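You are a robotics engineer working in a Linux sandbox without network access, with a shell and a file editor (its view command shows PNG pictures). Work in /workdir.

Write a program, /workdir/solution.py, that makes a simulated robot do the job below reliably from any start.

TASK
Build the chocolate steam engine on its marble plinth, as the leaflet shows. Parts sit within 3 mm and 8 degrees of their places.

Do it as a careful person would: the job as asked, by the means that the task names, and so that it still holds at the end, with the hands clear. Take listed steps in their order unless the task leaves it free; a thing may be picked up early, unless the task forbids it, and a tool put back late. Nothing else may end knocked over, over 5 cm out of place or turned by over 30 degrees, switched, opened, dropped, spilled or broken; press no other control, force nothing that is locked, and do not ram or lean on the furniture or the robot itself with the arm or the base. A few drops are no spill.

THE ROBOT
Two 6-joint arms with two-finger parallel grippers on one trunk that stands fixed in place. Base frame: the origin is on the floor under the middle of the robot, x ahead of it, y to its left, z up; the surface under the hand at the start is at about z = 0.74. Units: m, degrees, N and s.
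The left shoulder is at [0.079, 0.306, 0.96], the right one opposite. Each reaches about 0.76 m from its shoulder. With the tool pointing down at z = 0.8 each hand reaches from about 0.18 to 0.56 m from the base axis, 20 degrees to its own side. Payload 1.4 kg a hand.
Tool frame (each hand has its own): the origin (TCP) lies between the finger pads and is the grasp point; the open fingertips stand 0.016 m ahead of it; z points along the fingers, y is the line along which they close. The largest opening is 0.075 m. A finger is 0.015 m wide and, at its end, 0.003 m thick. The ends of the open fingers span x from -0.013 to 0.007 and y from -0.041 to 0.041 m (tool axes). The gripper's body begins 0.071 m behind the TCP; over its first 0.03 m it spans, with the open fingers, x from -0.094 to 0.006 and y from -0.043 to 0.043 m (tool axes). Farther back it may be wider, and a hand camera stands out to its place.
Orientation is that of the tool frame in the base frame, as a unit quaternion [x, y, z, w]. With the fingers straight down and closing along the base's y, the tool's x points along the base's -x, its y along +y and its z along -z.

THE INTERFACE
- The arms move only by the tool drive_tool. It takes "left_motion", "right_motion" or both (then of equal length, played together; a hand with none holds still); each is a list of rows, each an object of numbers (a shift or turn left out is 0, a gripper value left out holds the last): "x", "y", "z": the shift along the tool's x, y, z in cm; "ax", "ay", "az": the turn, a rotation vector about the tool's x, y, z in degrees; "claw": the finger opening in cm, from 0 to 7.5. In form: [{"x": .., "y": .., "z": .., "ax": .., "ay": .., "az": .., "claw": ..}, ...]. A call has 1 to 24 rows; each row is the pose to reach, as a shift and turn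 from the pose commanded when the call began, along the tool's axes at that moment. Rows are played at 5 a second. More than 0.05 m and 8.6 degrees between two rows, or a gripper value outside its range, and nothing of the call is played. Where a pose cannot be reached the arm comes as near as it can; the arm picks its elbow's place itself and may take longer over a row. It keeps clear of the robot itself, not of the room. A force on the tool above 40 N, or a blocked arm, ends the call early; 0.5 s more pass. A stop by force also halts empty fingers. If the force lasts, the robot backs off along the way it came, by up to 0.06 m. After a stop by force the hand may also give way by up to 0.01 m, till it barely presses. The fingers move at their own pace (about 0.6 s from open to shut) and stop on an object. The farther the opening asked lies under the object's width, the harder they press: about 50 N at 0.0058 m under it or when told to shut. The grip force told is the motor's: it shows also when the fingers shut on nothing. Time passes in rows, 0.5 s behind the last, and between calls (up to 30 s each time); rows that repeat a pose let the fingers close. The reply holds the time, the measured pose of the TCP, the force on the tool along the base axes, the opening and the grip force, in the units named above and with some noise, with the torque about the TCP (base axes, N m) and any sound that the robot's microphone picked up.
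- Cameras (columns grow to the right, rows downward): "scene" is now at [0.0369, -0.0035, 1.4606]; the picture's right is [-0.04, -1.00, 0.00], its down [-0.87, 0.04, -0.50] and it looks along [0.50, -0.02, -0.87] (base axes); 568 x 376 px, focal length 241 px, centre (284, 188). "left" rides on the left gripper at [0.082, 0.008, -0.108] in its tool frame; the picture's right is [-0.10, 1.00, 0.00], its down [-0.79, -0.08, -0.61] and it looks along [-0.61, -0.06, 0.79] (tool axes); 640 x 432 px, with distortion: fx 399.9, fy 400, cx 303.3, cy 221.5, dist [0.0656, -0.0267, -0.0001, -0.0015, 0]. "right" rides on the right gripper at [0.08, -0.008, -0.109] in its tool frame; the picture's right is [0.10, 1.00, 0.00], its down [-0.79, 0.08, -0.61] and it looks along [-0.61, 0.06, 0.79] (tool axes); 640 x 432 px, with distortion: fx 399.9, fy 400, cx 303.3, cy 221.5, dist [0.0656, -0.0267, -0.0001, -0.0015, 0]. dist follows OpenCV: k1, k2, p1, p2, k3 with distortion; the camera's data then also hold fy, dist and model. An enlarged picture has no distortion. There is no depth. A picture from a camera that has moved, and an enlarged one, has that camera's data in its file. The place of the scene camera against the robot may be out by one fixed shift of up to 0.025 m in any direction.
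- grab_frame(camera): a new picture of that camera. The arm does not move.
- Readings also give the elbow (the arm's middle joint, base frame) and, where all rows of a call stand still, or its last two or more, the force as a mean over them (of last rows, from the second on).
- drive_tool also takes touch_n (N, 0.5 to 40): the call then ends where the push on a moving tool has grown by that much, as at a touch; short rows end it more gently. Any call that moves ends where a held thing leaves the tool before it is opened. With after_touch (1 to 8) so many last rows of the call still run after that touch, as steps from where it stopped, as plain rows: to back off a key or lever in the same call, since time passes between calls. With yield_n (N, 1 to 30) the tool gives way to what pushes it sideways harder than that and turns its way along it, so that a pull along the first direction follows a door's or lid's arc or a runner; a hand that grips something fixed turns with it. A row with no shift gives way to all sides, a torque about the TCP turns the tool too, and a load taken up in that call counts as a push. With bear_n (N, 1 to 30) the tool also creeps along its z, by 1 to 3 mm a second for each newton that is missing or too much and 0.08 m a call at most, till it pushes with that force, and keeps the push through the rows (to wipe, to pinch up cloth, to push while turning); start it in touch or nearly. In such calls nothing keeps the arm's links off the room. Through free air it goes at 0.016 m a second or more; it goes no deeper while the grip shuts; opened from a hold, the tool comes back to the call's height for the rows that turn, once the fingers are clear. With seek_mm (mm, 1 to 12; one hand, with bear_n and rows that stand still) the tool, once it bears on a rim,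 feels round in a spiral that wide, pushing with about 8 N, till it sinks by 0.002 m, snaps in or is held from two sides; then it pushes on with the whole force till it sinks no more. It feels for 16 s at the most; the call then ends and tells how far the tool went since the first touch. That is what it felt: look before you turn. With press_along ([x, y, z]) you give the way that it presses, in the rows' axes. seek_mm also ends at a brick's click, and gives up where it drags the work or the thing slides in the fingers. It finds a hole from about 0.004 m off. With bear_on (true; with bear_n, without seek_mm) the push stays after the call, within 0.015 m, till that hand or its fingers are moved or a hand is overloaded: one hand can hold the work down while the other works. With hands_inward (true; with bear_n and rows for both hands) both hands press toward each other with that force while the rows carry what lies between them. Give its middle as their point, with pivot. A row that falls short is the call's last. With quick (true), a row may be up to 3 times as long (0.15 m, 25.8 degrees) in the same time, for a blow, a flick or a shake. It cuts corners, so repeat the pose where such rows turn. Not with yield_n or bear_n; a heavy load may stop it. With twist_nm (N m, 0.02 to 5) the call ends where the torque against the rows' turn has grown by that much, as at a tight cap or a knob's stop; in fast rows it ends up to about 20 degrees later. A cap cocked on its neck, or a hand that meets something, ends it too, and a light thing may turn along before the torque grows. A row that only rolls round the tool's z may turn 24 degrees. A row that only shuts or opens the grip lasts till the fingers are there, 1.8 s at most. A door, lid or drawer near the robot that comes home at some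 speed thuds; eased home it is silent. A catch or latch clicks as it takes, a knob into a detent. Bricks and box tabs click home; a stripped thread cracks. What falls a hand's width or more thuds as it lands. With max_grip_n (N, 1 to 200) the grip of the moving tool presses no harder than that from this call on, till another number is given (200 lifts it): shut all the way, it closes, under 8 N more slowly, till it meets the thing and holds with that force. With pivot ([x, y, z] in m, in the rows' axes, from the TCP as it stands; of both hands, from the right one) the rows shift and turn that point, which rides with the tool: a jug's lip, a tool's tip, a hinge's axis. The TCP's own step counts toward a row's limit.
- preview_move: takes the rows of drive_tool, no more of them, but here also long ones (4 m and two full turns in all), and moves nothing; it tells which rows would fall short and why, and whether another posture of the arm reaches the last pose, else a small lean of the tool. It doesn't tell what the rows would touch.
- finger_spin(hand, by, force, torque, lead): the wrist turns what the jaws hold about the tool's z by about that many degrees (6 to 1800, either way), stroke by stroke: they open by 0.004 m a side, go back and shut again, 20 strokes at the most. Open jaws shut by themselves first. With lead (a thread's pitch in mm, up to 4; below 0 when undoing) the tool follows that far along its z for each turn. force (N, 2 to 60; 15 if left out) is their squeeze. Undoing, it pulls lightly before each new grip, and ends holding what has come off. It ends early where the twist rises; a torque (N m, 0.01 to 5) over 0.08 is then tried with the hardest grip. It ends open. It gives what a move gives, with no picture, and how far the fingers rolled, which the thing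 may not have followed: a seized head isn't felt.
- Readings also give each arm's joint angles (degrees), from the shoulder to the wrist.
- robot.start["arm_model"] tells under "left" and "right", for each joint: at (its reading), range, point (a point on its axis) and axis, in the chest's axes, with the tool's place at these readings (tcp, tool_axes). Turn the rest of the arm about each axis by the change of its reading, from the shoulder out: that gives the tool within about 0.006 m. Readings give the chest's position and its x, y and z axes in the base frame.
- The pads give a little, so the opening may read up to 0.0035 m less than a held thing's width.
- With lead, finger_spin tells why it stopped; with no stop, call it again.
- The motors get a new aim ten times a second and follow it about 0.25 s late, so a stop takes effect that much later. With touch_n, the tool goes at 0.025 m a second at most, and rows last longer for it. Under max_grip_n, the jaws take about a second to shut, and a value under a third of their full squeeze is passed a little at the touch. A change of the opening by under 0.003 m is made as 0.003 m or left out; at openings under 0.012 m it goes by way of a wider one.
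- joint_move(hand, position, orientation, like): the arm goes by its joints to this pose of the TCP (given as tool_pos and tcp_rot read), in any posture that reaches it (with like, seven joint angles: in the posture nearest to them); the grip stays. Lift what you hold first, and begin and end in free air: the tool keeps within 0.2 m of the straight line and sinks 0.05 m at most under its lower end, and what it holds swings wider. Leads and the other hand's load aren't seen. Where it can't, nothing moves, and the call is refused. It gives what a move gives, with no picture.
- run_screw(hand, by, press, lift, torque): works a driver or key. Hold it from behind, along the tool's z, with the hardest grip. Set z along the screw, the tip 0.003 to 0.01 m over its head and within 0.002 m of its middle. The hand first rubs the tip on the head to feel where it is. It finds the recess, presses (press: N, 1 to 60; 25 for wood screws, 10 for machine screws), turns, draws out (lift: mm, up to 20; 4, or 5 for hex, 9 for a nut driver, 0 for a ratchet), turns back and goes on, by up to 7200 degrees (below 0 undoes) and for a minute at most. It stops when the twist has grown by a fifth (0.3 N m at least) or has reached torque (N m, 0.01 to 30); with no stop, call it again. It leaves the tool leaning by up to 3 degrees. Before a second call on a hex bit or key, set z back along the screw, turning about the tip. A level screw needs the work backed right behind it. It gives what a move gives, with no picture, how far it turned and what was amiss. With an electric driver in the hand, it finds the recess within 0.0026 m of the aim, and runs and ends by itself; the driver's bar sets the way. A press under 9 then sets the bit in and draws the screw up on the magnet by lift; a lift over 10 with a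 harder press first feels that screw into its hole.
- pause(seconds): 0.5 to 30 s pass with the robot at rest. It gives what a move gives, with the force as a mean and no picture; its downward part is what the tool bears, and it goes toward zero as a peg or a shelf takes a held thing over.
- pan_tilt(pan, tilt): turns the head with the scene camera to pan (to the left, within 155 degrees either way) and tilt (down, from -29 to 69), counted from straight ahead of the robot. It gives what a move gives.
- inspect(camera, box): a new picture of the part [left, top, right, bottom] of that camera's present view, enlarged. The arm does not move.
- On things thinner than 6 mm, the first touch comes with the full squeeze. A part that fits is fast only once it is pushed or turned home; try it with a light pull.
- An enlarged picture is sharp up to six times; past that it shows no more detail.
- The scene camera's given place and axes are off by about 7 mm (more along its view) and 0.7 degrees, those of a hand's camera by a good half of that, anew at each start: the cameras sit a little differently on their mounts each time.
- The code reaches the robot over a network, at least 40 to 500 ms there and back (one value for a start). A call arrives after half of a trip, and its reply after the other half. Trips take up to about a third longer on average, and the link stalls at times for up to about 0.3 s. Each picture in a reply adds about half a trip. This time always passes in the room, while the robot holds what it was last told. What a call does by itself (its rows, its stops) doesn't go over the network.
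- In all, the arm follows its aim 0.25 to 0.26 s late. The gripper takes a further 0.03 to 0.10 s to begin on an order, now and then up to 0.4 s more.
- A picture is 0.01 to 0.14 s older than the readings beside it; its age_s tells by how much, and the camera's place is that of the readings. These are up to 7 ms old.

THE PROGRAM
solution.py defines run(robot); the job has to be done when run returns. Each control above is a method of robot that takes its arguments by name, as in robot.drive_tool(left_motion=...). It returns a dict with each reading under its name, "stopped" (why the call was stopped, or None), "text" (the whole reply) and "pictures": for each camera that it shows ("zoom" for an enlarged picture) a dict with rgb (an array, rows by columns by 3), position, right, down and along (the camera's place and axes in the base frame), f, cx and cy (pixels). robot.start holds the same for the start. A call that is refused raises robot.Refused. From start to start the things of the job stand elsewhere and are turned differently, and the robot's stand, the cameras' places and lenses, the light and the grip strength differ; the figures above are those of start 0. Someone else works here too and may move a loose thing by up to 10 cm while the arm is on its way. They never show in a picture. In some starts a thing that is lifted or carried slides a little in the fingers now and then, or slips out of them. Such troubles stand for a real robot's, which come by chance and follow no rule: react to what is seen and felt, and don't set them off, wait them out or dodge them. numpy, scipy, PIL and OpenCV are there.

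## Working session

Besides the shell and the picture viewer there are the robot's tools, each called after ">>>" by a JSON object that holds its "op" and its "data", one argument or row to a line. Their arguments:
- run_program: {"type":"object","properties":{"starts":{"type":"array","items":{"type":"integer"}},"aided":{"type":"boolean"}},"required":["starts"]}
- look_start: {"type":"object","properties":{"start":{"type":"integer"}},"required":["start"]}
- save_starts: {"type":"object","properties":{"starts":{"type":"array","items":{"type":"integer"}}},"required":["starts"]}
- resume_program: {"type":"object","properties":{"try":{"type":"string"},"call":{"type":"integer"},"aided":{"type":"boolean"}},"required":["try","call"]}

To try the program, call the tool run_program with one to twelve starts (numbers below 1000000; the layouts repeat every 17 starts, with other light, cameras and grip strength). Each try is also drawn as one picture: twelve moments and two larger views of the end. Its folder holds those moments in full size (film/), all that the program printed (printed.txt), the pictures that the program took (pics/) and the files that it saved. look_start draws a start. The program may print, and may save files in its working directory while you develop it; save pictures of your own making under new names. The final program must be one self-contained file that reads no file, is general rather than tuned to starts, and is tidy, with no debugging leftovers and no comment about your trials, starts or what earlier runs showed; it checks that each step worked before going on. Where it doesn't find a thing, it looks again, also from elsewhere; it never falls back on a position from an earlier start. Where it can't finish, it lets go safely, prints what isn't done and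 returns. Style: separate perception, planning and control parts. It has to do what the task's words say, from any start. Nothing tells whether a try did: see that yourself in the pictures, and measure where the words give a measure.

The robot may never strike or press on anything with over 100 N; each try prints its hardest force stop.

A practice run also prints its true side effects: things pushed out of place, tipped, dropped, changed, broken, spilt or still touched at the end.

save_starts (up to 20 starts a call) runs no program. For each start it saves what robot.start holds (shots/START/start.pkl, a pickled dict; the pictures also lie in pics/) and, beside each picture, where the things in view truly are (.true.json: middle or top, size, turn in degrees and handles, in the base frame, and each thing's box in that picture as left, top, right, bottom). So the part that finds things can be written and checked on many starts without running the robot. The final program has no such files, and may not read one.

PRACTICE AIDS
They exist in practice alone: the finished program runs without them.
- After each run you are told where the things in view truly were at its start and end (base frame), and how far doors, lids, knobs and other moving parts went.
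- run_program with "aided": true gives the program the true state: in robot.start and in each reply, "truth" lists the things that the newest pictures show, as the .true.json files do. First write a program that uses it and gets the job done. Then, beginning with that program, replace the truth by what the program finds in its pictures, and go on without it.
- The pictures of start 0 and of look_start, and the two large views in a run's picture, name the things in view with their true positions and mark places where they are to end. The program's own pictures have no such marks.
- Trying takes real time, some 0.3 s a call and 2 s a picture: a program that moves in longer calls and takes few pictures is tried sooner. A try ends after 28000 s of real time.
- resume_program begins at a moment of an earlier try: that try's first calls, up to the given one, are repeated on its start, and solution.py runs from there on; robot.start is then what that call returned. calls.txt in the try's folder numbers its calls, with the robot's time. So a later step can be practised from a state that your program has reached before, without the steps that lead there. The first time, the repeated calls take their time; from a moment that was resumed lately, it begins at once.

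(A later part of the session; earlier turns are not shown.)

```bash
cd /workdir; cat src/60_grasping.py
```

```text
# ======================================================================================
# Planning: grasps, and chains of them from where a part lies to its seat
# ======================================================================================

HOVER, LIFT, MOST_DROP, ROLLING_ROOM = 45 * MM, 35 * MM, 6 * MM, 210 * MM
SPARE_TO_TAKE, SPARE_TO_LEAVE = 10 * MM, 5 * MM
WIDEST, PAD = 75 * MM, 8 * MM * Z
JAW_STEP, JAW_LEAD, MOST_SQUEEZE = 3 * MM, 1.35 * MM, 2.2 * MM
PAD_DEPTHS = (13, 0.6), (9, 0.2), (4, 0.0), (-2, 0.0)  # where the pads press, in mm ahead of the TCP, and the cost
REGRASP_COST, FAILURE_COST, BLIND_COST = 4.0, 3.0, 3.5
TO_CAMERA = nominal_mount("left")[:3, 3] * (1, 0, 1)
LINE_OF_SIGHT = np.column_stack([np.linspace(0.2, 0.85, 14)[:, None] * TO_CAMERA, np.zeros(14)])


def clearance(poses, balls, bodies, far, table=True):
    """For each pose, the least distance (at most far) of the balls that ride on it from the bodies and the table."""
    points = apply(poses, balls[:, :3])
    room = np.minimum(points[..., 2] - TABLE_Z - balls[:, 3] if table else np.full(points.shape[:-1], far), far)
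    limit = np.broadcast_to(far + balls[:, 3], room.shape).ravel()
    flat = points.reshape(-1, 3)
    low, high = flat.min(0) - limit.max(), flat.max(0) + limit.max()
    for body in bodies:
        corners = body.corners
        if (corners.max(0) > low).all() and (corners.min(0) < high).all():
            distance = body.shape.distance(apply(inv(body.pose), flat), limit)
            room = np.minimum(room, distance.reshape(room.shape) - balls[:, 3])
    return room.min(-1)


def part_balls(shape):
    points = shape.surface_points(max(5 * MM, shape.radius / 9))
    return np.column_stack([points, np.zeros(len(points))])


def way_out(tools):
    """The direction in which open fingers come to a part and leave it."""
    return unit(Z - tools[..., :3, 2])


def moved(T, by):
    return shift(by) @ T


def drawn_back(tools, distance):
    return moved(tools, distance * way_out(tools))


@dataclass(eq=False)
class Grasp:
    """The tool's pose in the part's frame; risk is the cost of its coming off if that pose is missed.

    askew is how the part turns, in the tool frame, as the fingers close.
    """
    tool: np.ndarray
    width: float
    cost: float = 0.0
    risk: float = 0.0
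    askew: np.ndarray = field(default_factory=lambda: np.eye(4))
    spare: float = SPARE_TO_TAKE

    @property
    def opening(self):
        """The jaws shut in steps; from this opening one of them ends just far enough into a soft part to hold it."""
        return min(self.width + JAW_LEAD + JAW_STEP * round((self.spare - JAW_LEAD) / JAW_STEP), WIDEST)


def overlap(shape, point, axis, width, tools):
    """By how much each of these tool poses may be missed before a pad is off the face that it is to press."""
    ways = turns_about(Y, 24)[:, :3, 2].T
    pad = np.array([(x, 0, z) for z, *ends in FINGER[:5, :3] for x in ends]) * MM
    margins = []
    for side in BOTH:
        contact = point + side * axis * width / 2
        apart = {p: np.maximum(p.low - contact, contact - p.high).max(initial=0) for p in shape.pieces}
        pieces = [p for p in apart if apart[p] < min(apart.values()) + 8 * MM]
        heights = [side * (piece.corners - contact) @ axis for piece in pieces]
        face = np.vstack([piece.corners[height > -0.7 * MM] for piece, height in zip(pieces, heights)])
        margins.append((pad @ ways).max(0) - (apply(inv(tools), face) @ ways).min(1))
    return np.min(margins, (0, 2))


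@functools.cache
def grasps_of(kind, step):
    """All ways, step apart, to pinch a part so that only the pads touch it."""
    grasps = []
    for point, axis, width, cost in kind.pinches:
        point, width, across = np.array(point) * MM, width * MM, unit(np.cross(axis, Z if abs(axis[2]) < 0.7 else Y))
        square = np.stack([across, axis, np.cross(across, axis)], 1)
        around = rot(np.arange(0, 2 * np.pi - 1e-6, step)[:, None] * axis) @ square
        for depth, shallow in PAD_DEPTHS:
            tools = pose(around, point) @ shift(np.array([0.3 * (13 - depth) - 1, 0, -depth]) * MM)
            tools = tools[clearance(tools, hand_balls(width), [Body(np.eye(4), kind.shape)], 1 * MM, False) > -0.8 * MM]
            if len(tools):
                risks = 3 * np.maximum(1 - overlap(kind.shape, point, axis, width, tools) / (12 * MM), 0) ** 2
                grasps += [Grasp(tool, width, cost + shallow, risk) for tool, risk in zip(tools, risks)]
    return grasps


def heights_above_table(tools, openings):
    """A quick estimate of how high the fingertips, and the hand's body with its camera, are."""
    up, height = tools[..., 2, :3], tools[..., 2, 3] - TABLE_Z
    tips = np.array([(3.5, 0, 15.5), (-6, 0, 13), (-18, 0, 0), (6, 0, 12)]) * MM
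    bulk = np.array([(x, s * y, z) for x, y, z in ((-95, 45, -62), (6, 45, -62), (98, 18, -110)) for s in BOTH]) * MM
    return height + (up @ tips.T).min(-1) - np.abs(up[..., 1]) * openings / 2, height + (up @ bulk.T).min(-1)


def stakes(T):
    """How much more a failed grasp counts where the part might be pushed out of reach."""
    out = min(np.linalg.norm((T[:3, 3] - base)[:2]) for base in ARM_BASE.values())
    return np.interp(out, (0.56, 0.68), (1, 6))


def hazard(risks, bulk_heights, room):
    """What may spoil the taking of a part: little overlap, the camera close to the table, the arm at its limits."""
    return risks + 1.5 * np.maximum(1 - bulk_heights / (12 * MM), 0) ** 2 + np.maximum(1 - room / (10 * DEG), 0) ** 2


def reaching_grasps(T, kind, models, most=400):
    """For a part at the edge of reach: the best pinches in fine steps, which may also come at it askew."""
    grasps = grasps_of(kind, 3 * DEG)
    turns = np.array([(a, 0, b) for a in range(-30, 31, 10) for b in range(-30, 31, 10) if np.hypot(a, b) < 33]) * DEG
    askew, angles = shift(PAD) @ pose(rot(turns)) @ shift(-PAD), np.linalg.norm(turns, axis=1)
    square = T @ kind.symmetries[:, None] @ np.array([g.tool for g in grasps])
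    outward = np.max([square[..., :3, 2] @ unit((T[:3, 3] - base) * (1, 1, 0)) for base in ARM_BASE.values()], 0)
    s, g = np.nonzero((square[..., 2, 2] < -0.1) & (outward > 0.3))
    tools = square[s, g, None] @ askew
    widths, costs, risks = np.array([(grasp.width, grasp.cost, grasp.risk) for grasp in grasps]).T[..., None]
    spares, risks = SPARE_TO_TAKE + 0.7 * np.minimum(widths, 40 * MM) * angles, risks + (angles / (25 * DEG)) ** 2
    tips, bulk = heights_above_table(tools, (widths + spares)[g])
    k, a = np.nonzero((tips > 1 * MM) & (bulk > 1 * MM))
    room = np.max([m.joints(tools[k, a], 1)[1] for m in models], 0)
    best = np.full(spares.shape, np.inf)
    np.minimum.at(best, (g[k], a), np.where(room > 2 * DEG, hazard(risks[g[k], a], bulk[k, a], room), np.inf))
    chosen = np.argsort(stakes(T) * best + costs, axis=None)[:min(most, np.isfinite(best).sum())]
    return [Grasp(grasps[k].tool, grasps[k].width, grasps[k].cost, risks[k, a], askew[a], spares[k, a])
            for k, a in zip(*np.unravel_index(chosen, best.shape))]


def crowding(room, wanted, least):
    return np.where(room > least, ((wanted - room) / (2.5 * MM)) ** 2, np.inf)


class Station:
    """A pose at which the part is taken or left, with the cost of each arm, grasp and symmetry there.

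    The costs begin as low estimates; check works out the real ones of those that matter.
    """

    def __init__(self, planner, T, fee=0.0, seat=None, source=False):
        self.planner, self.pose, self.fee, self.seat, self.source = planner, T, fee, seat, source
        self.frames = planner.taking if source else planner.holding
        self.openings = planner.openings if source else planner.widths + SPARE_TO_LEAVE
        self.least_height = -0.5 * MM if source or seat else -MOST_DROP
        self.cost = np.full((len(SIDES), len(self.frames), len(planner.kind.symmetries)), np.inf, np.float32)
        self.checked = np.zeros(self.cost.shape, bool)
        g, s = np.nonzero(self.frames[:, :3, 2] @ (T @ planner.kind.symmetries)[:, 2, :3].T < -0.15)
        high = np.minimum(*heights_above_table(self.tools(g, s), self.openings[g])) > self.least_height - 1 * MM
        g, s = g[high], s[high]
        tools = self.tools(g, s)
        for arm, model in enumerate(planner.models):
            q, room = inverse(model.side, moved(tools, -model.state[model.SHIFT]))
            fine = (room > -8 * DEG) & (np.abs(q[:, 4]) < 75 * DEG)
            self.cost[arm, g[fine], s[fine]] = 0.9 * self.posture_costs(g, tools, q, room + 8 * DEG)[fine]
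        self.best, self.batch = self.cost.min(-1), 12

    def onward(self):
        """The station at which a part that was left here is taken again."""
        return Station(self.planner, self.pose, source=True)

    def tools(self, g, s):
        return self.pose @ self.planner.kind.symmetries[s] @ self.frames[g]

    def posture_costs(self, g, tools, q, room):
        """Upright hands with room at all joints work best; over a seat the camera should see well what matters."""
        tilt = np.arccos(np.clip(-tools[:, 2, 2], -1, 1))
        cost = (tilt / (45 * DEG)) ** 2 + (q[:, 4] / (55 * DEG)) ** 4 + 2 * np.maximum(1 - room / (15 * DEG), 0) ** 2
        if self.source:
            bulk = heights_above_table(tools, self.openings[g])[1]
            return cost + stakes(self.pose) * hazard(self.planner.risks[g], bulk, room)
        if self.seat:
            low_camera = np.maximum(self.seat.steep - tools[:, 2, :3] @ unit(TO_CAMERA), 0)
            uncentred = np.cross(tools[:, :3, 1], self.pose[:3, :3] @ self.seat.tight)
            return cost + 15 * low_camera ** 2 + 8 * np.sum(uncentred ** 2, 1)
        return cost

    def check(self, arm, priority):
        """Work out the real costs of the most promising unchecked choices of that arm."""
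        order = np.where(self.checked[arm], np.inf, self.cost[arm] + priority[:, None])
        self.batch = min(2 * self.batch, 200)
        chosen = np.argsort(order, axis=None)[:self.batch]
        g, s = np.unravel_index(chosen[np.isfinite(order.ravel()[chosen])], order.shape)
        self.cost[arm, g, s] = np.maximum(self.real_costs(arm, g, self.tools(g, s)), self.cost[arm, g, s])
        self.checked[arm, g, s], self.best = True, self.cost.min(-1)

    def real_costs(self, arm, g, tools):
        """What it costs that arm to come to these tool poses with these grasps, and to go away again."""
        planner, way = self.planner, way_out(tools)
        sweep = np.stack([moved(tools, by) for by in (0 * way, 0.2 * HOVER * way, 0.5 * HOVER * way, HOVER * way,
                                                      0.4 * LIFT * Z, LIFT * Z)])
        q, room = planner.models[arm].joints(sweep[[0, 3, 5]], 1)
        cost = self.posture_costs(g, tools, q[0], room.min(0)) + FAILURE_COST * planner.failures_near(arm, tools) ** 2
        sight = clearance(tools, LINE_OF_SIGHT, planner.obstacles, 6 * MM, False)
        cost += BLIND_COST * np.minimum(1 - sight / (6 * MM), 1)
        if self.seat:
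            cost += np.maximum((STEADY_ELBOW - q[..., 2].min(0)) / (4.5 * DEG), 0) ** 2
        cost[(room.min(0) < 2 * DEG) | (np.abs(q[..., 4]).max(0) > 70 * DEG)] = np.inf
        sizes = np.round(np.column_stack([planner.widths[g], self.openings[g]]), 3)
        for width, opening in np.unique(sizes[np.isfinite(cost)], axis=0):
            these = np.flatnonzero((sizes == (width, opening)).all(1))
            shut, apart = hand_balls(width), hand_balls(opening)
            for poses, balls, bodies, wanted, least in (
                    (sweep[:1], apart, planner.boards, 3 * MM, self.least_height),
                    (sweep[[0, 4, 5]], shut, planner.obstacles, 5 * MM, planner.least_room),
                    (sweep[:4], apart, [Body(self.pose, planner.kind.shape)], 1.5 * MM, -0.6 * MM),
                    (sweep[:4], apart, planner.obstacles, 3 * MM, -2.5 * MM if self.seat else 0)):
                these = these[np.isfinite(cost[these])]
                if len(these):
                    room = clearance(poses[:, these], balls, bodies, wanted, bodies is planner.boards).min(0)
                    cost[these] += crowding(room, wanted, least)
        return cost

    def choice(self, arm, g):
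        """The best symmetry for that arm and grasp."""
        return int(self.cost[arm, g].argmin())


@dataclass(eq=False)
class Transfer:
    """One carry of a part: the arm, its grasp, the tool's pose to take it, and the part's pose where it is left."""
    side: str
    grasp: Grasp
    symmetry: np.ndarray
    goal: np.ndarray
    seat: Seat
    cost: float
    taking_cost: float

    def taking(self, thing):
        return thing.pose @ self.symmetry @ self.grasp.tool @ self.grasp.askew

    def grip(self, thing, tool):
        """The part's pose in the tool frame once the fingers, closing at that pose, have squared and centred it."""
        planned = self.symmetry @ self.grasp.tool
        found = inv(tool) @ thing.pose @ planned
        squared = shift(PAD) @ pose(turn_between(found[:3, 1], Y)) @ shift(-PAD) @ found
        return moved(squared, -squared[1, 3] * Y) @ inv(planned)


class TransferPlanner:
    """Finds the cheapest chain of carries, by way of free places on the table, and gives the first of them."""

    def __init__(self, scene, models, thing, seats, failures=(), favoured=None, regrasps=0):
        self.scene, self.models, self.thing, self.kind, self.seats = scene, models, thing, thing.kind, seats
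        self.boards = scene.boards
        self.obstacles = [t for t in scene.without(thing) if t.kind is not BOARD] + scene.bounds
        self.failures, self.regrasp_cost, self.least_room = failures, REGRASP_COST * (1 + regrasps), -0.3 * MM
        self.arm_fee = np.array([[0.0 if favoured in (None, side) else 0.4] for side in SIDES])
        corners, self.aloft = thing.corners, thing in scene.things and is_aloft(thing)
        self.sunk = max((floor_height(corners, self.boards) - corners[:, 2]).max(), 0) * Z

    def failures_near(self, arm, tools):
        """How often this arm has failed at nearly each of these poses."""
        gaps = [pose_gap(tools, T) for side, T in self.failures if side == SIDES[arm]]
        return sum((distance < 8 * MM) & (angle < 20 * DEG) for distance, angle in gaps)

    def _use(self, grasps):
        self.grasps = grasps
        self.holding = np.array([g.tool for g in grasps])
        self.taking = np.array([g.tool @ g.askew for g in grasps])
        self.widths, self.openings = np.transpose([(g.width, g.opening) for g in grasps])
        self.fees, self.risks = np.transpose([(g.cost, g.risk) for g in grasps])

    def _grasps(self, step):
        """Pinches that many degrees apart; on the engine, where room is scarce, also with the jaws barely open."""
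        grasps = grasps_of(self.kind, step * DEG)
        return grasps + [replace(g, cost=g.cost + 2, spare=SPARE_TO_LEAVE) for g in grasps if self.aloft]

    def _source(self):
        return Station(self, moved(self.thing.pose, self.sunk), source=True)

    def _seat_stations(self):
        return [Station(self, moved(self.scene.seat_pose(seat), height * MM * Z), (height / 5) ** 2, seat)
                for seat in self.seats for height in (0, *seat.slides)]

    def _table_stations(self, rests):
        """For each pose of rest and each region of the table, the place farthest from other things and the edge."""
        balls = part_balls(self.kind.shape)
        boards, others = self.boards, self.obstacles
        x, y = np.meshgrid(np.linspace(0.29, 0.62, 12), np.linspace(-0.5, 0.5, 36))
        places = np.stack([x, y, 0 * x + TABLE_Z], -1).reshape(6, 6, 3, 4, 3).swapaxes(1, 2).reshape(18, 24, 3)
        places[..., 2] = floor_height(places, boards)
        stations = []
        for rest in rests:
            poses = moved(rest, places)
            outline = apply(poses, self.kind.shape.centre + 1.3 * (balls[::3, :3] - self.kind.shape.centre))
            flat = (floor_height(outline, boards) == places[..., 2:]).all(-1) & (outline[..., 0].min(-1) > 0.23)
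            room = np.zeros(flat.shape)
            room[flat] = clearance(poses[flat], balls[::3], others, 50 * MM, False)
            fees = 2 * (1 - room / (50 * MM)) ** 2 + 0.5 * (places[..., 2] > TABLE_Z) + 2 * (rest[2, 2] < 0.9)
            fees += 1.5 * np.maximum((ROLLING_ROOM - places[..., 0] + NEAREST) / (130 * MM), 0) ** 2
            fees[room < 15 * MM] = np.inf
            stations += [Station(self, poses[region, k], fees[region, k] + self.regrasp_cost)
                         for region, k in enumerate(fees.argmin(1)) if np.isfinite(fees[region, k])]
        return stations

    def _cheapest(self, start, stations, direct):
        """The cheapest chain by the present costs, as (station, arm, grasp, cost of the rest of the chain by grasp)."""
        best = np.array([station.best for station in stations])
        fees = np.array([station.fee for station in stations])[:, None, None]
        final = np.array([direct or station.seat is not None for station in stations])
        again = np.array([station.best if last else station.onward.best for station, last in zip(stations, final)])
        leaving = [np.where(final[:, None, None], best + fees, np.inf)]
        for _ in range(0 if final.all() else 3):
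            onward = (again + self.fees + leaving[-1].min(0)).min((1, 2), keepdims=True)
            leaving.append(best + fees + np.where(final[:, None, None], 0, onward))
        chain, here, taking = [], None, start + self.arm_fee
        for options in reversed(leaving):
            total = taking + self.fees + options
            k, arm, g = np.unravel_index(total.argmin(), total.shape)
            chain.append((here, stations[k], arm, g, total[k, arm, g], (self.fees + options[k])[arm],
                          (self.fees + taking)[arm]))
            if final[k]:
                break
            here, taking = stations[k].onward, again[k]
        return chain

    def _solve(self, source, start, stations, direct=False, most=np.inf):
        """The first carry of the cheapest chain, which ends at a seat or, if direct, at any of the stations."""
        for _ in range(300):
            chain = self._cheapest(source.best if source else start, stations, direct)
            if not chain[0][4] < most:
                return None
            unchecked = [(station, arm, priority) for origin, goal, arm, g, _, after, before in chain
                         for station, priority in ((origin or source, after), (goal, before))
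                         if station and not station.checked[arm, g, station.choice(arm, g)]]
            if not unchecked:
                _, goal, arm, g, cost = chain[0][:5]
                symmetries = self.kind.symmetries
                return Transfer(SIDES[arm], self.grasps[g], symmetries[source.choice(arm, g) if source else 0],
                                goal.pose @ symmetries[goal.choice(arm, g)], goal.seat, float(cost),
                                float(source.best[arm, g]) if source else 0.0)
            for station, arm, priority in unchecked:
                station.check(arm, priority)
        return None

    def allows(self, transfer):
        """Whether the part, as it lies now, can still be taken as that carry has it."""
        self._use([transfer.grasp])
        tool = moved(transfer.taking(self.thing), self.sunk)
        return self._source().real_costs(SIDES.index(transfer.side), [0], tool[None])[0] < transfer.cost + 1

    def plan(self, in_hand=None):
        """The first carry, or None. in_hand is the (side, grasp) that already holds the part.

        A part that has no seat yet, or is in the hand and has no way to one, is to be left on the table.
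        """
        self.least_room = -1.5 * MM if in_hand else -0.3 * MM
        rests = list(self.kind.rests(self.kind.downs, 30 * DEG))
        stages = [(15, [], REGRASP_COST + 2), (15, rests[:1], 12), (5, rests[:1], 30), (15, rests, 25), (5, rests, 0)]
        plans = []
        for step, rests, good_enough in stages if self.seats else [(15, rests, 25)]:
            grasps = self._grasps(step)
            if in_hand:
                grasps = [in_hand[1]] + grasps
            elif (step < 15 or len(rests) > 1) and stakes(self.thing.pose) > 1:
                grasps = grasps + reaching_grasps(moved(self.thing.pose, self.sunk), self.kind, self.models)
            self._use(grasps)
            source = None if in_hand else self._source()
            start = np.full((len(SIDES), len(grasps)), np.inf)
            if in_hand:
                start[SIDES.index(in_hand[0]), 0] = 0
            stations = self._seat_stations() + (self._table_stations(np.concatenate(rests)) if rests else [])
            plans += filter(None, [self._solve(source, start, stations, direct=not self.seats)])
            if plans and min(p.cost for p in plans) < good_enough:
                break
        if in_hand and not plans:
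            return self._solve(None, start, stations, direct=True)
        return min(plans, key=lambda p: p.cost, default=None)

    def seating_cost(self, most):
        """The cost, but no more than most, of putting the part into its seat with the best of all grasps."""
        self._use(grasps_of(self.kind, 15 * DEG))
        transfer = self._solve(None, np.zeros((len(SIDES), len(self.grasps))), self._seat_stations(), most=most)
        return transfer.cost if transfer else most

    def plan_slide(self, poses, fees):
        """The best way to take hold of the thing and slide it to one of these poses, or None."""
        self._use(self._grasps(15))
        return self._solve(self._source(), None, [Station(self, T, fee) for T, fee in zip(poses, fees)], direct=True)

    def plan_shift(self, by):
        """The best way to take hold of a seated part and shift it a little, if may be along the fingers' closing.

        The hand keeps well away from the parts of later steps.
        """
        self.obstacles += [t.at(moved(t.pose, 4 * MM * way)) for t in self.scene.seated_after(self.thing)
                           for way in (X, -X, Y, -Y, Z)]
        self._use(self._grasps(5))
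        seat = replace(self.thing.seat, tight=0.6 * unit(by) @ self.thing.pose[:3, :3])
        return self._solve(self._source(), None, [Station(self, moved(self.thing.pose, by), seat=seat)], most=15)
```

```bash
cd /workdir; cat src/70_control.py
```

```text
# ======================================================================================
# Control: the head and the arms
# ======================================================================================

GUARD_N, FULL_GRIP_N, LEAST_GRIP_N = 25, 200, 0.8


class Trouble(Exception):
    """A step has not worked out; the job goes on from a fresh look."""


class SceneChanged(Trouble):
    """Something doesn't lie where it is believed to."""


class Slip(Trouble):
    """What was between the fingers has left them, or is no longer held as it was."""


class Rig:
    """The robot, with its latest readings."""

    def __init__(self, robot):
        self.robot, self.readings = robot, dict(robot.start)

    def call(self, control, **arguments):
        try:
            reply = getattr(self.robot, control)(**arguments)
        except self.robot.Refused as refusal:
            raise Trouble(f"{control} was refused: {refusal}") from refusal
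        self.readings.update(reply)
        return reply

    def picture(self, camera, box):
        return self.call("inspect", camera=camera, box=[float(edge) for edge in box])["pictures"]["zoom"]

    def frame_size(self, camera):
        return np.array(self.robot.start["pictures"][camera]["rgb"].shape[1::-1])

    def enlarged(self, camera, pixel, zoom):
        """A picture of the part of the camera's view round that pixel."""
        size = self.frame_size(camera)
        corner = np.clip(pixel - size / zoom / 2, 0, size - size / zoom)
        return self.picture(camera, [*corner, *(corner + size / zoom)])


class Head:
    """Takes in the whole table with the scene camera."""
    ZOOM, AIMS = 3, ((0, 56), (15, 48), (-15, 48), (0, 64))

    def __init__(self, rig):
        self.rig, self.camera, self.aims = rig, None, itertools.cycle(self.AIMS)

    def look_elsewhere(self):
        self.camera = None

    def view(self):
        if self.camera is None:
            pan, tilt = next(self.aims)
            self.rig.call("pan_tilt", pan=pan, tilt=tilt)
        self.rig.call("pause", seconds=0.5)
        whole = self.rig.call("grab_frame", camera="scene")["pictures"]["scene"]
        if self.camera is None:
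            self.camera = Body(camera_pose(whole["position"], whole["right"], whole["along"]), None,
                               spread_of(15 * MM, 0.7 * DEG))
        corners = apply(inv(self.camera.pose), [(x, y, TABLE_Z) for x in (0.2, 0.95) for y in (-0.66, 0.76)])
        pixels = corners[:, :2] / corners[:, 2:] * whole["f"] + (whole["cx"], whole["cy"])
        size = self.rig.frame_size("scene")
        low, high, tile = np.maximum(pixels.min(0), 0), np.minimum(pixels.max(0), size), size / self.ZOOM
        centres = [np.linspace(a + t / 2, b - t / 2, int(np.ceil((b - a) / t))) for a, b, t in zip(low, high, tile)]
        tiles = [self.rig.enlarged("scene", np.array(centre), self.ZOOM) for centre in itertools.product(*centres)]
        rgb, f, centre = stitch(whole, tiles, self.ZOOM)
        return View(rgb, f, centre, self.camera, table_tint(rgb))


class Arm:
    """Moves one arm to true poses, and takes pictures with its camera. held is a part given in the tool frame."""
    ZOOM = 2
    JOINT_LAG = np.array([0.13, 0.35, 0.18, 0.15, 0.19, 0.18]) * DEG
    JOINT_STIFFNESS = np.array([80, 80, 80, 14, 13, 13])
    MOST_BIAS = np.repeat([12 * MM, 3 * DEG], 3)

    def __init__(self, rig, scene, side):
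        self.rig, self.scene, self.side, self.model = rig, scene, side, ArmModel(side)
        self.held, self.held_gap, self.load, self.tint = None, 0.0, 0.0, None
        self.command, self.command_known, self.bias, self.bias_doubt = self.reading, True, np.zeros(6), 0.5

    def _read(self, name):
        return self.rig.readings[f"{self.side}_{name}"]

    @property
    def reading(self):
        return pose(Rotation.from_quat(self._read("tcp_rot")).as_matrix(), self._read("tool_pos"))

    @property
    def q(self):
        return inverse(self.side, self.reading)[0]

    @property
    def tool(self):
        return self.model.tool(self.q)

    @property
    def gap(self):
        return self._read("finger_gap")

    @property
    def presses(self):
        """Whether the fingers press on something between them."""
        return self._read("grasp_force") >= LEAST_GRIP_N and self.gap > 2 * MM

    @property
    def point(self):
        """The point of the tool that matters most."""
        return self.held.centre if self.held else PAD

    def _joints(self, poses):
        return np.array([self.model.nearest_joints(T, self.point) for T in poses])

    def _play(self, commands, opening=None, **options):
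        """Play rows to these poses. The robot counts them from its last command, so that is kept track of."""
        pairs = list(zip([self.command, *commands], commands))
        counts = [int(np.max(np.divide(pose_gap(a, b), (48 * MM, 8 * DEG)))) + 1 for a, b in pairs]
        commands = np.vstack([blend(a, b, np.arange(1, n + 1) / n) for (a, b), n in zip(pairs, counts)])
        claw = {} if opening is None else {"claw": 100 * float(opening)}
        for part in np.array_split(commands, -(-len(commands) // 24)):
            steps = pose_step(inv(self.command) @ part) * np.repeat([100, 1 / DEG], 3)
            rows = [dict(zip(("x", "y", "z", "ax", "ay", "az"), step.tolist()), **claw) for step in steps]
            reply = self.rig.call("drive_tool", **{f"{self.side}_motion": rows}, **options)
            stop = reply["stopped"] or ("as far as the arm can" in reply["text"] and "out of reach")
            self.command, self.bias_doubt = (self.reading, 0.8) if stop else (part[-1], self.bias_doubt)
            self.command_known = self.command_known and not stop
            if "left the tool" in str(stop) or (self.held and self.gap < self.held_gap - 5 * MM):
                name, self.held_gap = self.held.kind.name if self.held else "part", self.gap
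                if not self.presses:
                    self.held, self.load = None, 0.0
                raise Slip(f"the {name} has slipped {'in' if self.presses else 'out of'} the fingers")
            if stop:
                raise Trouble(f"the {self.side} arm was stopped: {stop}")

    def regain_command(self):
        """A stop leaves the robot's last command known only roughly; in free air, give it one in full."""
        if not self.command_known:
            command = self.reading
            self.rig.call("joint_move", hand=self.side, position=self._read("tool_pos"),
                          orientation=self._read("tcp_rot"), like=self._read("joint angles"))
            self.command, self.command_known, self.bias, self.bias_doubt = command, True, np.zeros(6), 0.8

    def _sag(self, q):
        """How far the joints give way, at these readings, to each newton that pulls the held part down."""
        nudged = forward(self.side, q[:, None] + 1e-4 * np.eye(7, 6, -1))
        heights = apply(nudged, [self.point])[..., 0, 2]
        return (heights[:, 1:] - heights[:, :1]) / 1e-4 / self.JOINT_STIFFNESS

    def _drive(self, q, opening=None, free=True, **options):
        """Go through rows of joint readings, leading each joint by what friction and load hold it back.

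        What is missed at the end of a move in free air is put down, in part, to the last command or the load.
        """
        leads = [np.zeros(6)]
        for step in np.diff([self.q, *q], axis=0):
            leads.append(np.clip(leads[-1] + step, -self.JOINT_LAG, self.JOINT_LAG))
        led = forward(self.side, q + leads[1:] + self.load * self._sag(q))
        led = inverse(self.side, pose(rot(self.bias[3:]) @ led[:, :3, :3], led[:, :3, 3] + self.bias[:3]))[0]
        self._play(forward(self.side, within_limits(led, 0.3 * DEG)), opening, **options)
        wanted = forward(self.side, q[-1])
        if pose_gap(self.reading, wanted)[0] > 4 * MM:
            self.rig.call("pause", seconds=1)
        if free:
            got = self.reading
            self.bias += self.bias_doubt * np.r_[wanted[:3, 3] - got[:3, 3], rotvec(wanted[:3, :3] @ got[:3, :3].T)]
            self.bias = np.clip(self.bias, -self.MOST_BIAS, self.MOST_BIAS)
            self.bias_doubt = max(self.bias_doubt / (1 + self.bias_doubt), 0.25)

    def _follow(self, q, stride, opening=None, **options):
        """Go through these joint readings by at most stride a row, easing in and out."""
        poses = forward(self.side, q)
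        distance, angle = pose_gap(poses[:-1], poses[1:])
        turn = np.maximum(angle, 1.3 * np.abs(np.diff(q[:, :3], axis=0)).max(1))
        progress = np.r_[0, np.cumsum(np.maximum(distance / stride, turn / (7 * DEG)) + 1e-9)]
        rows = int(np.ceil(progress[-1])) + 2
        weights = np.minimum(np.minimum(np.arange(rows) + 1, rows - np.arange(rows)), 2)
        marks = progress[-1] * np.cumsum(weights) / weights.sum()
        along = np.stack([np.interp(marks, progress, joint) for joint in q.T], 1)
        for part in np.array_split(along, -(-rows // 23)):
            self._drive(np.vstack([part, part[-1]]), opening, **options)

    def balls(self, opening):
        balls = hand_balls(opening)
        if self.held:
            carried = part_balls(self.held.shape)
            balls = np.vstack([balls, np.column_stack([apply(self.held.pose, carried[:, :3]), carried[:, 3]])])
        return balls

    def travel(self, goal, opening=None, margin=35 * MM):
        """Go to the joint readings goal on a way that is clear of everything, and set the empty fingers.

        These move only once they are clear of things. They come to an opening exactly only from some way off, and
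        with no limit on their force.
        """
        goal = within_limits(goal, 1.5 * DEG)
        way = free_way(self.model, self.q, goal, self.balls(max(self.gap, opening or 0)), self.scene.obstacles, margin)
        if way is None:
            raise Trouble(f"there is no free way for the {self.side} arm")
        if opening is not None and (last := last_astride(self.model.tool(way), self.gap, opening, self.scene.things)):
            self._follow(way[:last + 1], 20 * MM)
            way = way[last:]
        self._follow(way, (30 if self.held else 40) * MM, opening, **({"max_grip_n": FULL_GRIP_N} if opening else {}))
        if opening and abs(self.gap - opening) > 0.4 * MM:
            for gap in (opening + 2 * JAW_STEP, opening):
                self._play(np.array([self.command] * 4), min(gap, WIDEST))
            if self.presses:
                raise Trouble(f"something is caught in the {self.side} hand")

    def line(self, goal, stride=10 * MM, **options):
        """Go straight to a true pose."""
        self._follow(np.vstack([self.q, self._joints(blend(self.tool, goal, np.arange(1, 9) / 8))]), stride, **options)

    def miss(self, goal, point=PAD):
        """How far a point given in the tool frame is from where the goal has it, and the turn that is left."""
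        return apply(goal, point) - apply(self.tool, point), pose_gap(self.tool, goal)[1]

    def settle(self, goal, across, up, point=PAD, turn=0.8 * DEG, tries=3):
        """Make up for the joints' friction and sag, till the tool is that near to a true pose; tells whether it is."""
        for attempt in range(tries + 1):
            offset, angle = self.miss(goal, point)
            if np.linalg.norm(offset[:2]) < across and abs(offset[2]) < up and angle < turn:
                return True
            if attempt >= 2 and np.linalg.norm(offset) > 7.5 * MM:
                raise Trouble(f"the {self.side} arm doesn't get where it should")
            if attempt < tries:
                self._drive(self._joints(blend(self.tool, goal, [0.5, 1]))[[0, 1, 1, 1]])
        return False

    def creep(self, goal, point):
        """Go straight down to a true pose, in steps too short to press hard on anything; tells whether it got there."""
        count = int(pose_gap(self.tool, goal)[0] / (4 * MM)) + 1
        for step in blend(self.tool, goal, np.arange(1, count + 1) / count):
            self.line(step, 5 * MM, free=False, touch_n=GUARD_N)
            if self.miss(step, point)[0][2] < -6 * MM:
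                return False
        return True

    def haul(self, goal):
        """Drag what the fingers hold or bear on toward a true pose, and make up for how far it lags."""
        bias = self.bias.copy()
        for _ in range(2):
            self.line(goal, 5 * MM)
        self.bias = bias

    def bear(self, load):
        """Stay in place, pulling the held part straight up with that many newtons; below 0 that presses it down."""
        self.load = load
        self._drive(np.array([self.q] * 4), free=False)

    def press(self, force):
        """Press the held part straight down with about that force, and ease off by what the joints have given."""
        before, weight = self.reading, self.load
        self.bear(-force)
        self.load = weight
        self._play(np.array([moved(self.reading, np.clip((before - self.reading)[2, 3], 0, 2 * MM) * Z)] * 3))

    def hold(self, part):
        """Take note of the part between the shut fingers, and take up its weight."""
        self.held, self.held_gap, self.load = part, self.gap, part.kind.weight_n

    def rest(self):
        """Stop pushing, even against the joints' friction, which the fingers shake off as they move."""
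        self.load = 0.0
        self._play(np.array([self.reading] * 2))

    def open(self, opening):
        self.held, self.bias_doubt = None, 0.6
        self.rest()
        self._play(np.array([self.command] * 4), min(opening, WIDEST))

    def close(self, force, stop=0.0):
        """Shut the fingers with at most that force, and no farther than to that gap; tells whether they press.

        A part may seem to slip as it settles between the pads.
        """
        self.rest()
        with contextlib.suppress(Slip):
            self._play(np.array([self.command] * 2), stop, max_grip_n=force)
        self.rig.call("pause", seconds=0.5)
        self.bias_doubt = 0.7
        return self.presses

    def pinch(self, force, width):
        """Close on a soft part, which one step of the jaws too many would crush; tells whether they hold it.

        They are told to stop just inside its width and, if that is not enough, start again to end 1 mm deeper.
        """
        steps = int((self.gap - width + MOST_SQUEEZE) / JAW_STEP)
        for _ in range(5):
            if self.close(force, self.gap - steps * JAW_STEP):
                return True
            if self.gap < width - JAW_STEP:
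                break
            steps = 2
            self._play(np.array([self.command] * 2), self.gap + steps * JAW_STEP - 1 * MM, max_grip_n=FULL_GRIP_N)
        return False

    def view(self, focus=None, bare=False):
        """What the hand camera sees, in finer detail round the focus; bare leaves the hand itself in the picture."""
        self.rig.call("pause", seconds=0.5)
        whole = self.rig.picture(self.side, [0, 0, *self.rig.frame_size(self.side)])
        camera = self.model.camera(self.q)
        local = apply(inv(camera.pose), self.tool[:3, 3] if focus is None else focus)
        pixel = local[:2] / max(local[2], 0.05) * whole["f"] + (whole["cx"], whole["cy"])
        rgb, f, centre = stitch(whole, [self.rig.enlarged(self.side, pixel, self.ZOOM)], self.ZOOM)
        if bare:
            tints = [table_tint(rgb)] + [self.tint] * (self.tint is not None)
            self.tint = max(tints, key=lambda tint: tint[1] - tint[0])
            return View(rgb, f, centre, Body(self.model.mount), self.tint)
        to_camera = inv(self.model.mount)
        riders = [Body(to_camera, shape) for shape in finger_shapes(self.gap)]
        if self.held:
            riders.append(Body(to_camera @ self.held.pose, self.held.shape))
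        return View(rgb, f, centre, camera, self.tint, riders)
```

```bash
cd /workdir; cat src/40_catalogue.py; cat tmp/t.py; ls runs/065_start145 | head -40
```

```text
# ======================================================================================
# Catalogue: the parts, where the leaflet puts them, and the hand
# (lengths in mm; x runs from the engine's front to its rear, z is up)
# ======================================================================================

TABLE_Z = 0.74
BOTH = (-1, 1)


def peg(x, foot, top, radius):
    return turned([(foot, radius), (top - 1.6, radius), (top, radius - 1.6)], CREAM, (x, 0, 0), n=16)


def mirrored(side, a, b):
    return sorted((side * a, side * b))


def walls(length, width, thickness, heights, material, middle=0.0):
    x, y = length / 2, width / 2
    ends = [block(np.add(middle, mirrored(s, x - thickness, x)), (-y, y), heights, material) for s in BOTH]
    return ends + [block(span(middle, length), mirrored(s, y - thickness, y), heights, material) for s in BOTH]


def plinth_shape():
    pieces = [block(span(0, 250), span(0, 109.8), (0, 17.8), WHITE),
              block((108.8, 118.1), span(0, 59.3), (26, 40), RED)]
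    pieces += [block(span(30.17 * (k - 3.5), 11.4), span(0, 80), (17.8, 20.8), MILK) for k in range(8)]
    pieces += [block(span(0, 236.2), span(22.6 * s, 7.4), (20.8, 24.9), DARK) for s in BOTH]
    for x in (slot + 8.4 * s for slot in AXLES for s in BOTH):
        outline = [(17.8, x - 3.15), (43.2, x - 3.15), (46.9, x), (43.2, x + 3.15), (17.8, x + 3.15)]
        pieces.append(prism(outline, span(0, 34.5), 1, DARK))
    for x in PILLARS:
        pieces += [block(span(x, 15.7), span(0, 27.7), (17.8, 61), DARK), peg(x, 61, 69, 4.3)]
    return Shape(pieces)


def wheelset_shape():
    pieces = [turned([(-18.8, 4.3), (18.8, 4.3)], DARK, axis=1, n=16)]
    for s in BOTH:
        pieces += [turned([(18.8 * s, 17), (25.2 * s, 17)], RED, axis=1, n=32),
                   turned([(25.2 * s, 4.9), (25.6 * s, 4.9)], GOLD, axis=1, n=12)]
    return Shape(pieces, Y)


def footplate_shape():
    pads = [((-67.7, -40.5), span(0, 22.3)), ((-20.4, 6.8), span(0, 22.3)), ((26.4, 37), (8, 19.65)),
            ((37, 59.4), span(0, 39.3)), ((71, 95.1), span(0, 45.3))]
    pieces = [block((-98.8, 101), span(0, 54), (0, 8.9), DARK), block((-101.1, -98.8), span(0, 54), (0, 8.9), RED),
              peg(-89.6, 8.9, 18, 3.7)]
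    return Shape(pieces + [block(x, y, (8.9, 15.1), CREAM, bevel=1.5) for x, y in pads])


def boiler_shape():
    axis = dict(at=(0, 0, 26.3), axis=0, n=32)
    pieces = [turned([(-46, 19.7), (-44.8, 20.95), (44.8, 20.95), (46, 19.7)], MILK, **axis),
              turned([(-46.9, 16.9), (-45, 16.9)], DARK, **axis), *walls(83.5, 30.8, 3.5, (0, 11.5), MILK, -0.55)]
    pieces += [turned([(x - 1.55, 21.25), (x + 1.55, 21.25)], GOLD, **axis) for x in (-18, 12.2, 41.3)]
    for x in BOILER_PEGS:
        pieces += [turned([(40, 9.5), (48, 9.5)], MILK, (x, 0, 0), n=16), peg(x, 48, 57, 3.7)]
    return Shape(pieces)


def cab_shape():
    pieces = walls(42.2, 48.2, 3.75, (0, 29.9), RED) + walls(42.2, 48.2, 3.75, (47.3, 56), RED)
    for s, t in itertools.product(BOTH, BOTH):
        pieces += [block(mirrored(s, 17.35, 21.1), mirrored(t, 14.4, 24.1), (29.9, 47.3), RED),
                   block(mirrored(s, 12.4, 21.1), mirrored(t, 20.35, 24.1), (29.9, 47.3), RED)]
    return Shape(pieces)


def bunker_shape():
    return Shape(walls(32.1, 53.1, 3.25, (0, 24), MILK) + [block(span(0, 31), span(0, 52), (7, 13), MILK),
                                                             block(span(0, 31), span(0, 2.4), (13, 19.4), MILK)])


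def roof_shape():
    arch = [(-27, 5.8), (27, 5.8), (27, 11), (15.3, 15.8), (0, 17.9), (-15.3, 15.8), (-27, 11)]
    return Shape([prism(arch, span(0, 48), 0, CREAM), block(span(0, 33), span(0, 38.8), (0, 5.8), CREAM)])


def leaflet_shape():
    return Shape([prism([(0, 0), (267, 154), (267, 157), (0, 3)], span(0, 432), 1, WHITE)])


def turns_about(axis, count):
    return pose(rot(np.arange(count)[:, None] * 2 * np.pi / count * axis))


@dataclass(eq=False)
class Kind:
    """A sort of part. A pinch is (point, closing axis, width, cost).

    It can be put down with any of downs pointing down, and may also come to lie with one of perches so.
    """
    name: str
    shape: Shape
    symmetries: np.ndarray
    downs: list
    pinches: list
    grip_n: float = 10
    weight_n: float = 0.1
    enough_support: float = 0.6
    perches: tuple = ()

    @property
    def soft(self):
        return self.grip_n < 3

    def nearest_twin(self, T, other):
        """Of the poses in which the part looks as it does at T, the one that is turned least from the other."""
        twins, axis = T @ self.symmetries, self.shape.spin_axis
        twin = twins[pose_gap(twins, other)[1].argmin()]
        if axis is None:
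            return twin
        return pose(turn_between(other[:3, :3] @ axis, twin[:3, :3] @ axis) @ other[:3, :3], twin[:3, 3])

    def misfit(self, T, goal):
        """How far the part's middle at T is from where it is at the goal, and how far it is visibly turned."""
        offset = apply(T, self.shape.centre) - apply(goal, self.shape.centre)
        return offset, pose_gap(self.nearest_twin(T, goal), goal)[1]

    def all_ways_down(self):
        """Directions all round, no two of which are close or, by the part's symmetry, alike."""
        ways = [*self.downs]
        for way in unit(np.array([w for w in itertools.product(range(-4, 5), repeat=3) if any(w)], float)):
            if (self.symmetries[:, :3, :3] @ way @ unit(np.array(ways)).T).max() < np.cos(20 * DEG):
                ways.append(way)
        return ways

    def rests(self, downs, step):
        """For each way down, its poses of rest over the origin of a level floor, at distinct headings a step apart."""
        for down in downs:
            R = turn_between(down, -Z)
            middle = R @ self.shape.centre
            rest = pose(R, [-middle[0], -middle[1], -(self.shape.corners @ R[2]).min()])
            keeps_level = np.sum(self.symmetries[:, :3, :3] @ R[2] @ R[2] > 0.999)
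            yield pose(rot(np.arange(0, 2 * np.pi / keeps_level - 1e-6, step)[:, None] * Z)) @ rest


def both_ways(pinches):
    return [(point, s * axis, width, cost) for point, axis, width, cost in pinches for s in BOTH]


def round_peg(point, width, cost):
    return [(point, axis, width, cost) for axis in turns_about(Z, 12)[:6, :3, 1]]


def box_pinches(length, width, heights):
    """Across the middle of a box at these (height, cost), and near its upper corners."""
    top = max(heights)[0] + 2
    return ([((0, 0, z), axis, size, cost) for axis, size in ((X, length), (Y, width)) for z, cost in heights]
            + [((s * (length / 2 - 6), 0, top), Y, width, 2) for s in BOTH]
            + [((0, s * (width / 2 - 6), top), X, length, 2) for s in BOTH])


def round_kind(name, profiles, material, downs, pinches, slants=(), grip_n=8, size_doubt=SIZE_DOUBT):
    """A turned part. A pinch is (height, width, cost); slants are the angles from upright at which it may perch."""
    shape = Shape([turned(profile, material) for profile in profiles], Z, size_doubt)
    length = shape.high[2] / MM
    pinches = [((0, 0, height), Y, width, cost) for height, width, cost in pinches]
    pinches += both_ways([((0, 0, length / 2), Z, length, 3)])
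    perches = [rot(slant * DEG * Y) @ -Z for slant in slants]
    return Kind(name, shape, turns_about(Z, 24), downs, pinches, grip_n, perches=perches)


AXLES, PILLARS, BOILER_PEGS = (-56.2, -8.1, 56.2), (-32.3, 26), (-32.5, -2.35, 26.85)
ONCE, TWICE = turns_about(Z, 1), turns_about(Z, 2)
LEAFLET = Kind("leaflet", leaflet_shape(), ONCE, [-Z], [], enough_support=0.3)
BOARD = Kind("board", Shape([block(span(0, 270), span(0, 250), (0, 6), WHITE)]), TWICE, [-Z], [])
PLINTH = Kind("plinth", plinth_shape(), ONCE, [-Z], both_ways(
    [((x, 0, 54), axis, width, 0) for x in PILLARS for axis, width in ((X, 15.7), (Y, 27.7))]), 40)
WHEELSET = Kind("wheelset", wheelset_shape(), (TWICE[:, None] @ turns_about(Y, 24)).reshape(-1, 4, 4), [-Z, Y],
                [((0, 0, 0), Y, 51.2, 0), ((0, 21.8, 0), X, 34, 1), ((0, 0, 0), X, 8.4, 1)])
FOOTPLATE = Kind("footplate", footplate_shape(), ONCE, [-Z, Z, Y, -Y], both_ways(
    [((2 + x, 0, 6), Y, 54, (x / 18) ** 2) for x in (0, -15, 15, -30, 30, -60, 60)]
    + [((-6.8, 0, z), X, 27.2, 3) for z in (12.6, 13.6)] + [((0, 0, 12.6), Y, 22.3, 4)]), 25, 1.4)
BOILER = Kind("boiler", boiler_shape(), ONCE, [-Z, X, -X, (0, 1, -0.26), (0, -1, -0.26)], both_ways(
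    [((x, 0, 26.3), Y, 42, (x / 14) ** 2) for x in (0, -12, 12, -28, 28)]
    + [((0, 0, 26.3), rot(a * DEG * X) @ Y, 42, (a / 20) ** 2) for a in (-30, -15, 15, 30)]
    + [((-17.4, 2.4 * s, 22.2), rot(-60 * s * DEG * X) @ Y, 51.4, 3) for s in BOTH]
    + [((-2.3, 0, 28.4), Z, 56.9, 4)] + round_peg((-2.3, 0, 53), 7.3, 4)), 25, 0.9,
    perches=[rot(s * roll * DEG * X) @ Z for s in BOTH for roll in (51, 69, 87)])
CAB = Kind("cab", cab_shape(), TWICE, [-Z, Z, X, Y], box_pinches(42.2, 48.2, [(10, 0.5), (26, 0), (50, 0.5)])
           + [((s * 11, 22.2, 52), t * Y, 3.8, 4) for s in BOTH for t in BOTH]
           + [((19.2, s * 14, 52), t * X, 3.8, 4) for s in BOTH for t in BOTH], 12, 0.3)
BUNKER = Kind("bunker", bunker_shape(), TWICE, [-Z, Z, X, Y], box_pinches(32.1, 53.1, [(12, 0), (18, 0.3)]), 12, 0.2)
ROOF = Kind("roof", roof_shape(), TWICE, [-Z, Z, X],
            [((0, y, z), X, 48, (y / 12) ** 2) for y, z in ((0, 12.5), (-12, 12), (12, 12), (-20, 11), (20, 11))]
            + [((x, 0, 9), Y, 54, 1 + (x / 14) ** 2) for x in (0, -18, 18)], 12, 0.25)
FUNNEL = round_kind("funnel", [[(0, 8.9), (22, 8.9)], [(22, 8.9), (31.5, 12.65), (37.1, 13.05)]], DARK,
                    [-Z, Z, (1, 0, -0.125)], [(33, 25.8, 0), (12, 17.8, 0)])
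STEAM_DOME = round_kind("steam dome", [[(0, 11.5), (12.75, 11.5), (18.1, 9.5), (20.65, 6.3), (22, 1.8)]], GOLD,
                        [-Z, X], [(8, 23, 0), (11, 23, 1)], (110, 141, 165))
SAND_DOME = round_kind("sand dome", [[(0, 9), (13.1, 9), (17, 5.1)]], CREAM, [-Z, Z, X],
                       [(8, 18, 0), (11, 18, 1)], (135,))
LAMP = round_kind("lamp", [[(0, 8), (15.8, 8), (21, 4.05)]], YELLOW, [-Z, Z, X], [(10, 16, 0), (13.5, 16, 0.7)], (127,),
                  size_doubt=0.7 * MM)
TRUFFLE = round_kind("truffle", [[(0, 8.3), (2, 9.9), (15.5, 9.9), (21, 7.6), (22.7, 5.5), (24, 2.4)]], DARK, [-Z, X],
                     [(12, 20, 0), (16, 20, 0.3)], (113, 141, 180), grip_n=1, size_doubt=0.6 * MM)


CLOSE_PLAY = 1.2, 1.2, 0.3


@dataclass(eq=False)
class Seat:
    """Where a part goes on its carrier, and how far above that it first meets what guides it.

    slides are heights from which it may go home by itself where the fingers have no room; play is its room along each
    axis; tight is an axis along which the fingers should centre it; steep is the sine of the least angle at which the
    hand camera should look down on it.
    """
    kind: Kind
    carrier: Kind
    place: tuple
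    entry: float
    slides: tuple = ()
    play: tuple = CLOSE_PLAY
    tight: tuple = (0, 0, 0)
    steep: float = 0.55


STEPS = [[Seat(WHEELSET, PLINTH, (x, 0, 42), 20, tight=(0, 1, 0)) for x in AXLES],
         [Seat(FOOTPLATE, PLINTH, (-4.1, 0, 61), 8)],
         [Seat(BOILER, FOOTPLATE, (-29.85, 0, 8.9), 6.5)],
         [Seat(BUNKER, FOOTPLATE, (83.1, 0, 8.9), 6.5), Seat(CAB, FOOTPLATE, (43, 0, 8.9), 6.5)],
         [Seat(LAMP, FOOTPLATE, (-89.6, 0, 8.9), 9.1, (4, 7))]
         + [Seat(kind, BOILER, (x, 0, 48), 9, (5,)) for kind, x in zip((FUNNEL, STEAM_DOME, SAND_DOME), BOILER_PEGS)],
         [Seat(TRUFFLE, BUNKER, (0, 12.3 * s, 13), 11, (3, 6, 9, 12, 15), (3, 1.2, 0.3), steep=0.8) for s in BOTH],
         [Seat(ROOF, CAB, (0, 0, 50.2), 6)]]
SEATS = [seat for step in STEPS for seat in step]
FIXTURES = [PLINTH, LEAFLET, BOARD, BOARD]
PARTS = sorted((seat.kind for seat in SEATS), key=lambda kind: -kind.shape.radius)


@dataclass(eq=False)
class Thing(Body):
    """A body of a known kind; seat is where it sits on the engine, if it does."""
    kind: Kind = None
    seat: Seat = None

    def at(self, T, spread=None):
        return Thing(T, self.shape, spread, self.kind)


# Sections of a finger across the tool's z: z, least and greatest x, inner and outer face from the pad
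FINGER = np.array([(16, -1, 4.4, 0, 2.9), (13, -6.9, 6, 0, 2.7), (0, -18.3, 6, 0, 5), (-10, -26.4, 6, 0.4, 6.7),
                   (-16, -31.4, 6, 0.7, 8.4), (-22, -36.1, 6, 0.9, 11.1), (-35, -52.4, 6, 2.8, 16.5),
                   (-46, -94, 6, 3, 26), (-62, -94, 6, 3.5, 28)])
CAMERA_MOUNTS = {"left": ((80, 7.8, -108.5), (-0.098, 0.995, 0), (-0.609, -0.0595, 0.791)),
                 "right": ((80, -7.8, -109.5), (0.098, 0.995, 0), (-0.609, 0.0595, 0.791))}


def camera_pose(position, right, along):
    along = unit(along)
    down = unit(np.cross(along, right))
    return pose(np.stack([np.cross(down, along), down, along], 1), position)


def nominal_mount(side):
    position, right, along = CAMERA_MOUNTS[side]
    return camera_pose(np.array(position) * MM, right, along)


def finger_shapes(gap):
    """The tips, and the roots with the palm, of the two fingers at that opening (in m), in the tool frame."""
    tips, roots = [], [block((-95, 8), span(0, 140), (-85, -58), GREY)]
    for s in BOTH:
        rings = [rectangle((x0, x1), mirrored(s, gap / MM / 2 + inner, gap / MM / 2 + outer), z)
                 for z, x0, x1, inner, outer in FINGER]
        for k in range(len(rings) - 1):
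            (tips if k < 6 else roots).append(Piece(rings[k:k + 2], GREY))
    return Shape(tips), Shape(roots)


def hand_balls(gap):
    """Balls (x, y, z, radius) that fill the hand at that opening (in m), with some spare away from the fingertips."""
    balls = []
    for z in (14.6, 12, 8, 4, 0, -5, -10, -16, -24, -35, -48):
        x0, x1, inner, outer = [np.interp(-z, -FINGER[:, 0], column) for column in FINGER.T[1:]]
        radius = (outer - inner) / 2
        for x in np.linspace(x0 + radius, x1 - radius, int((x1 - x0) / max(4.5, 1.6 * radius)) + 1):
            balls += [(x, s * (gap / MM / 2 + inner + radius), z, radius) for s in BOTH]
    half = max(34, gap / MM / 2 + 20)
    balls += [(x, y, -73, 16) for x in np.linspace(-84, -5, 5) for y in np.linspace(-half, half, 6)]
    balls += [(-44, 0, z, 34) for z in (-105, -130, -155)] + [(-44, 0, -185, 50)]
    balls += [(x, 0, -122, 9) for x in (0, 18, 36, 54, 70)]
    for side in SIDES:
        corners = np.array(list(itertools.product(BOTH, BOTH, BOTH))) * 7 - 13 * Z
        balls += [(*corner, 7) for corner in apply(nominal_mount(side), corners * MM) / MM]
    return np.array(balls) * MM


TRUNK = Body(np.eye(4), Shape([block((-300, 175), span(0, 850), (500, 900), GREY)]
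                              + [turned([(900, 70), (1030, 70)], GREY, (60, y, 0), n=12) for y in (-300, 300)]
                              + [turned([(900, 60), (1500, 60)], GREY, n=12)]))
import sys,pickle; sys.path.insert(0,'/workdir')
from lib import *
np.set_printoptions(precision=2,suppress=True,linewidth=200)
K={k.name:k for k in FIXTURES+PARTS}
def load(p):
    S=pickle.load(open(p,'rb')); sc=Scene(); sc.things=[Thing(T,K[n].shape,sp,K[n],None if s is None else SEATS[s]) for n,T,s,sp in S['things']]
    ms={}
    for side,(state,cov,mount,last_q,tint,q,gap,held) in S['arms'].items():
        m=ArmModel(side); m.state,m.covariance,m.mount,m.last_q=state,cov,mount,last_q; ms[side]=m
    return sc,ms
if __name__=='__main__':
  sc,ms=load('runs/059_start111/state0973.pkl')
  for t in [t for t in sc.things if t.kind in(TRUFFLE,LAMP)]:
    for side in SIDES:
        m=ms[side]
        for d in(0.23,0.27,0.31):
            V=viewpoints(m,sc.obstacles,t.centre,d,3,45*MM,sc.without(t))
            print(t.kind.name,t.centre,side,d,[unit((m.tool(q)@m.mount)[:3,3]-t.centre) for q in V])
calls.txt
film
film.png
log.txt
look001.jpg
look002.jpg
look003.jpg
look004.jpg
look005.jpg
look006.jpg
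look007.jpg
look008.jpg
look009.jpg
look010.jpg
look011.jpg
look012.jpg
look013.jpg
look014.jpg
look015.jpg
look016.jpg
look017.jpg
look018.jpg
look019.jpg
look020.jpg
look021.jpg
look022.jpg
look023.jpg
look024.jpg
look025.jpg
look026.jpg
look027.jpg
look028.jpg
look029.jpg
look030.jpg
look031.jpg
look032.jpg
look033.jpg
look034.jpg
look035.jpg
look036.jpg
```

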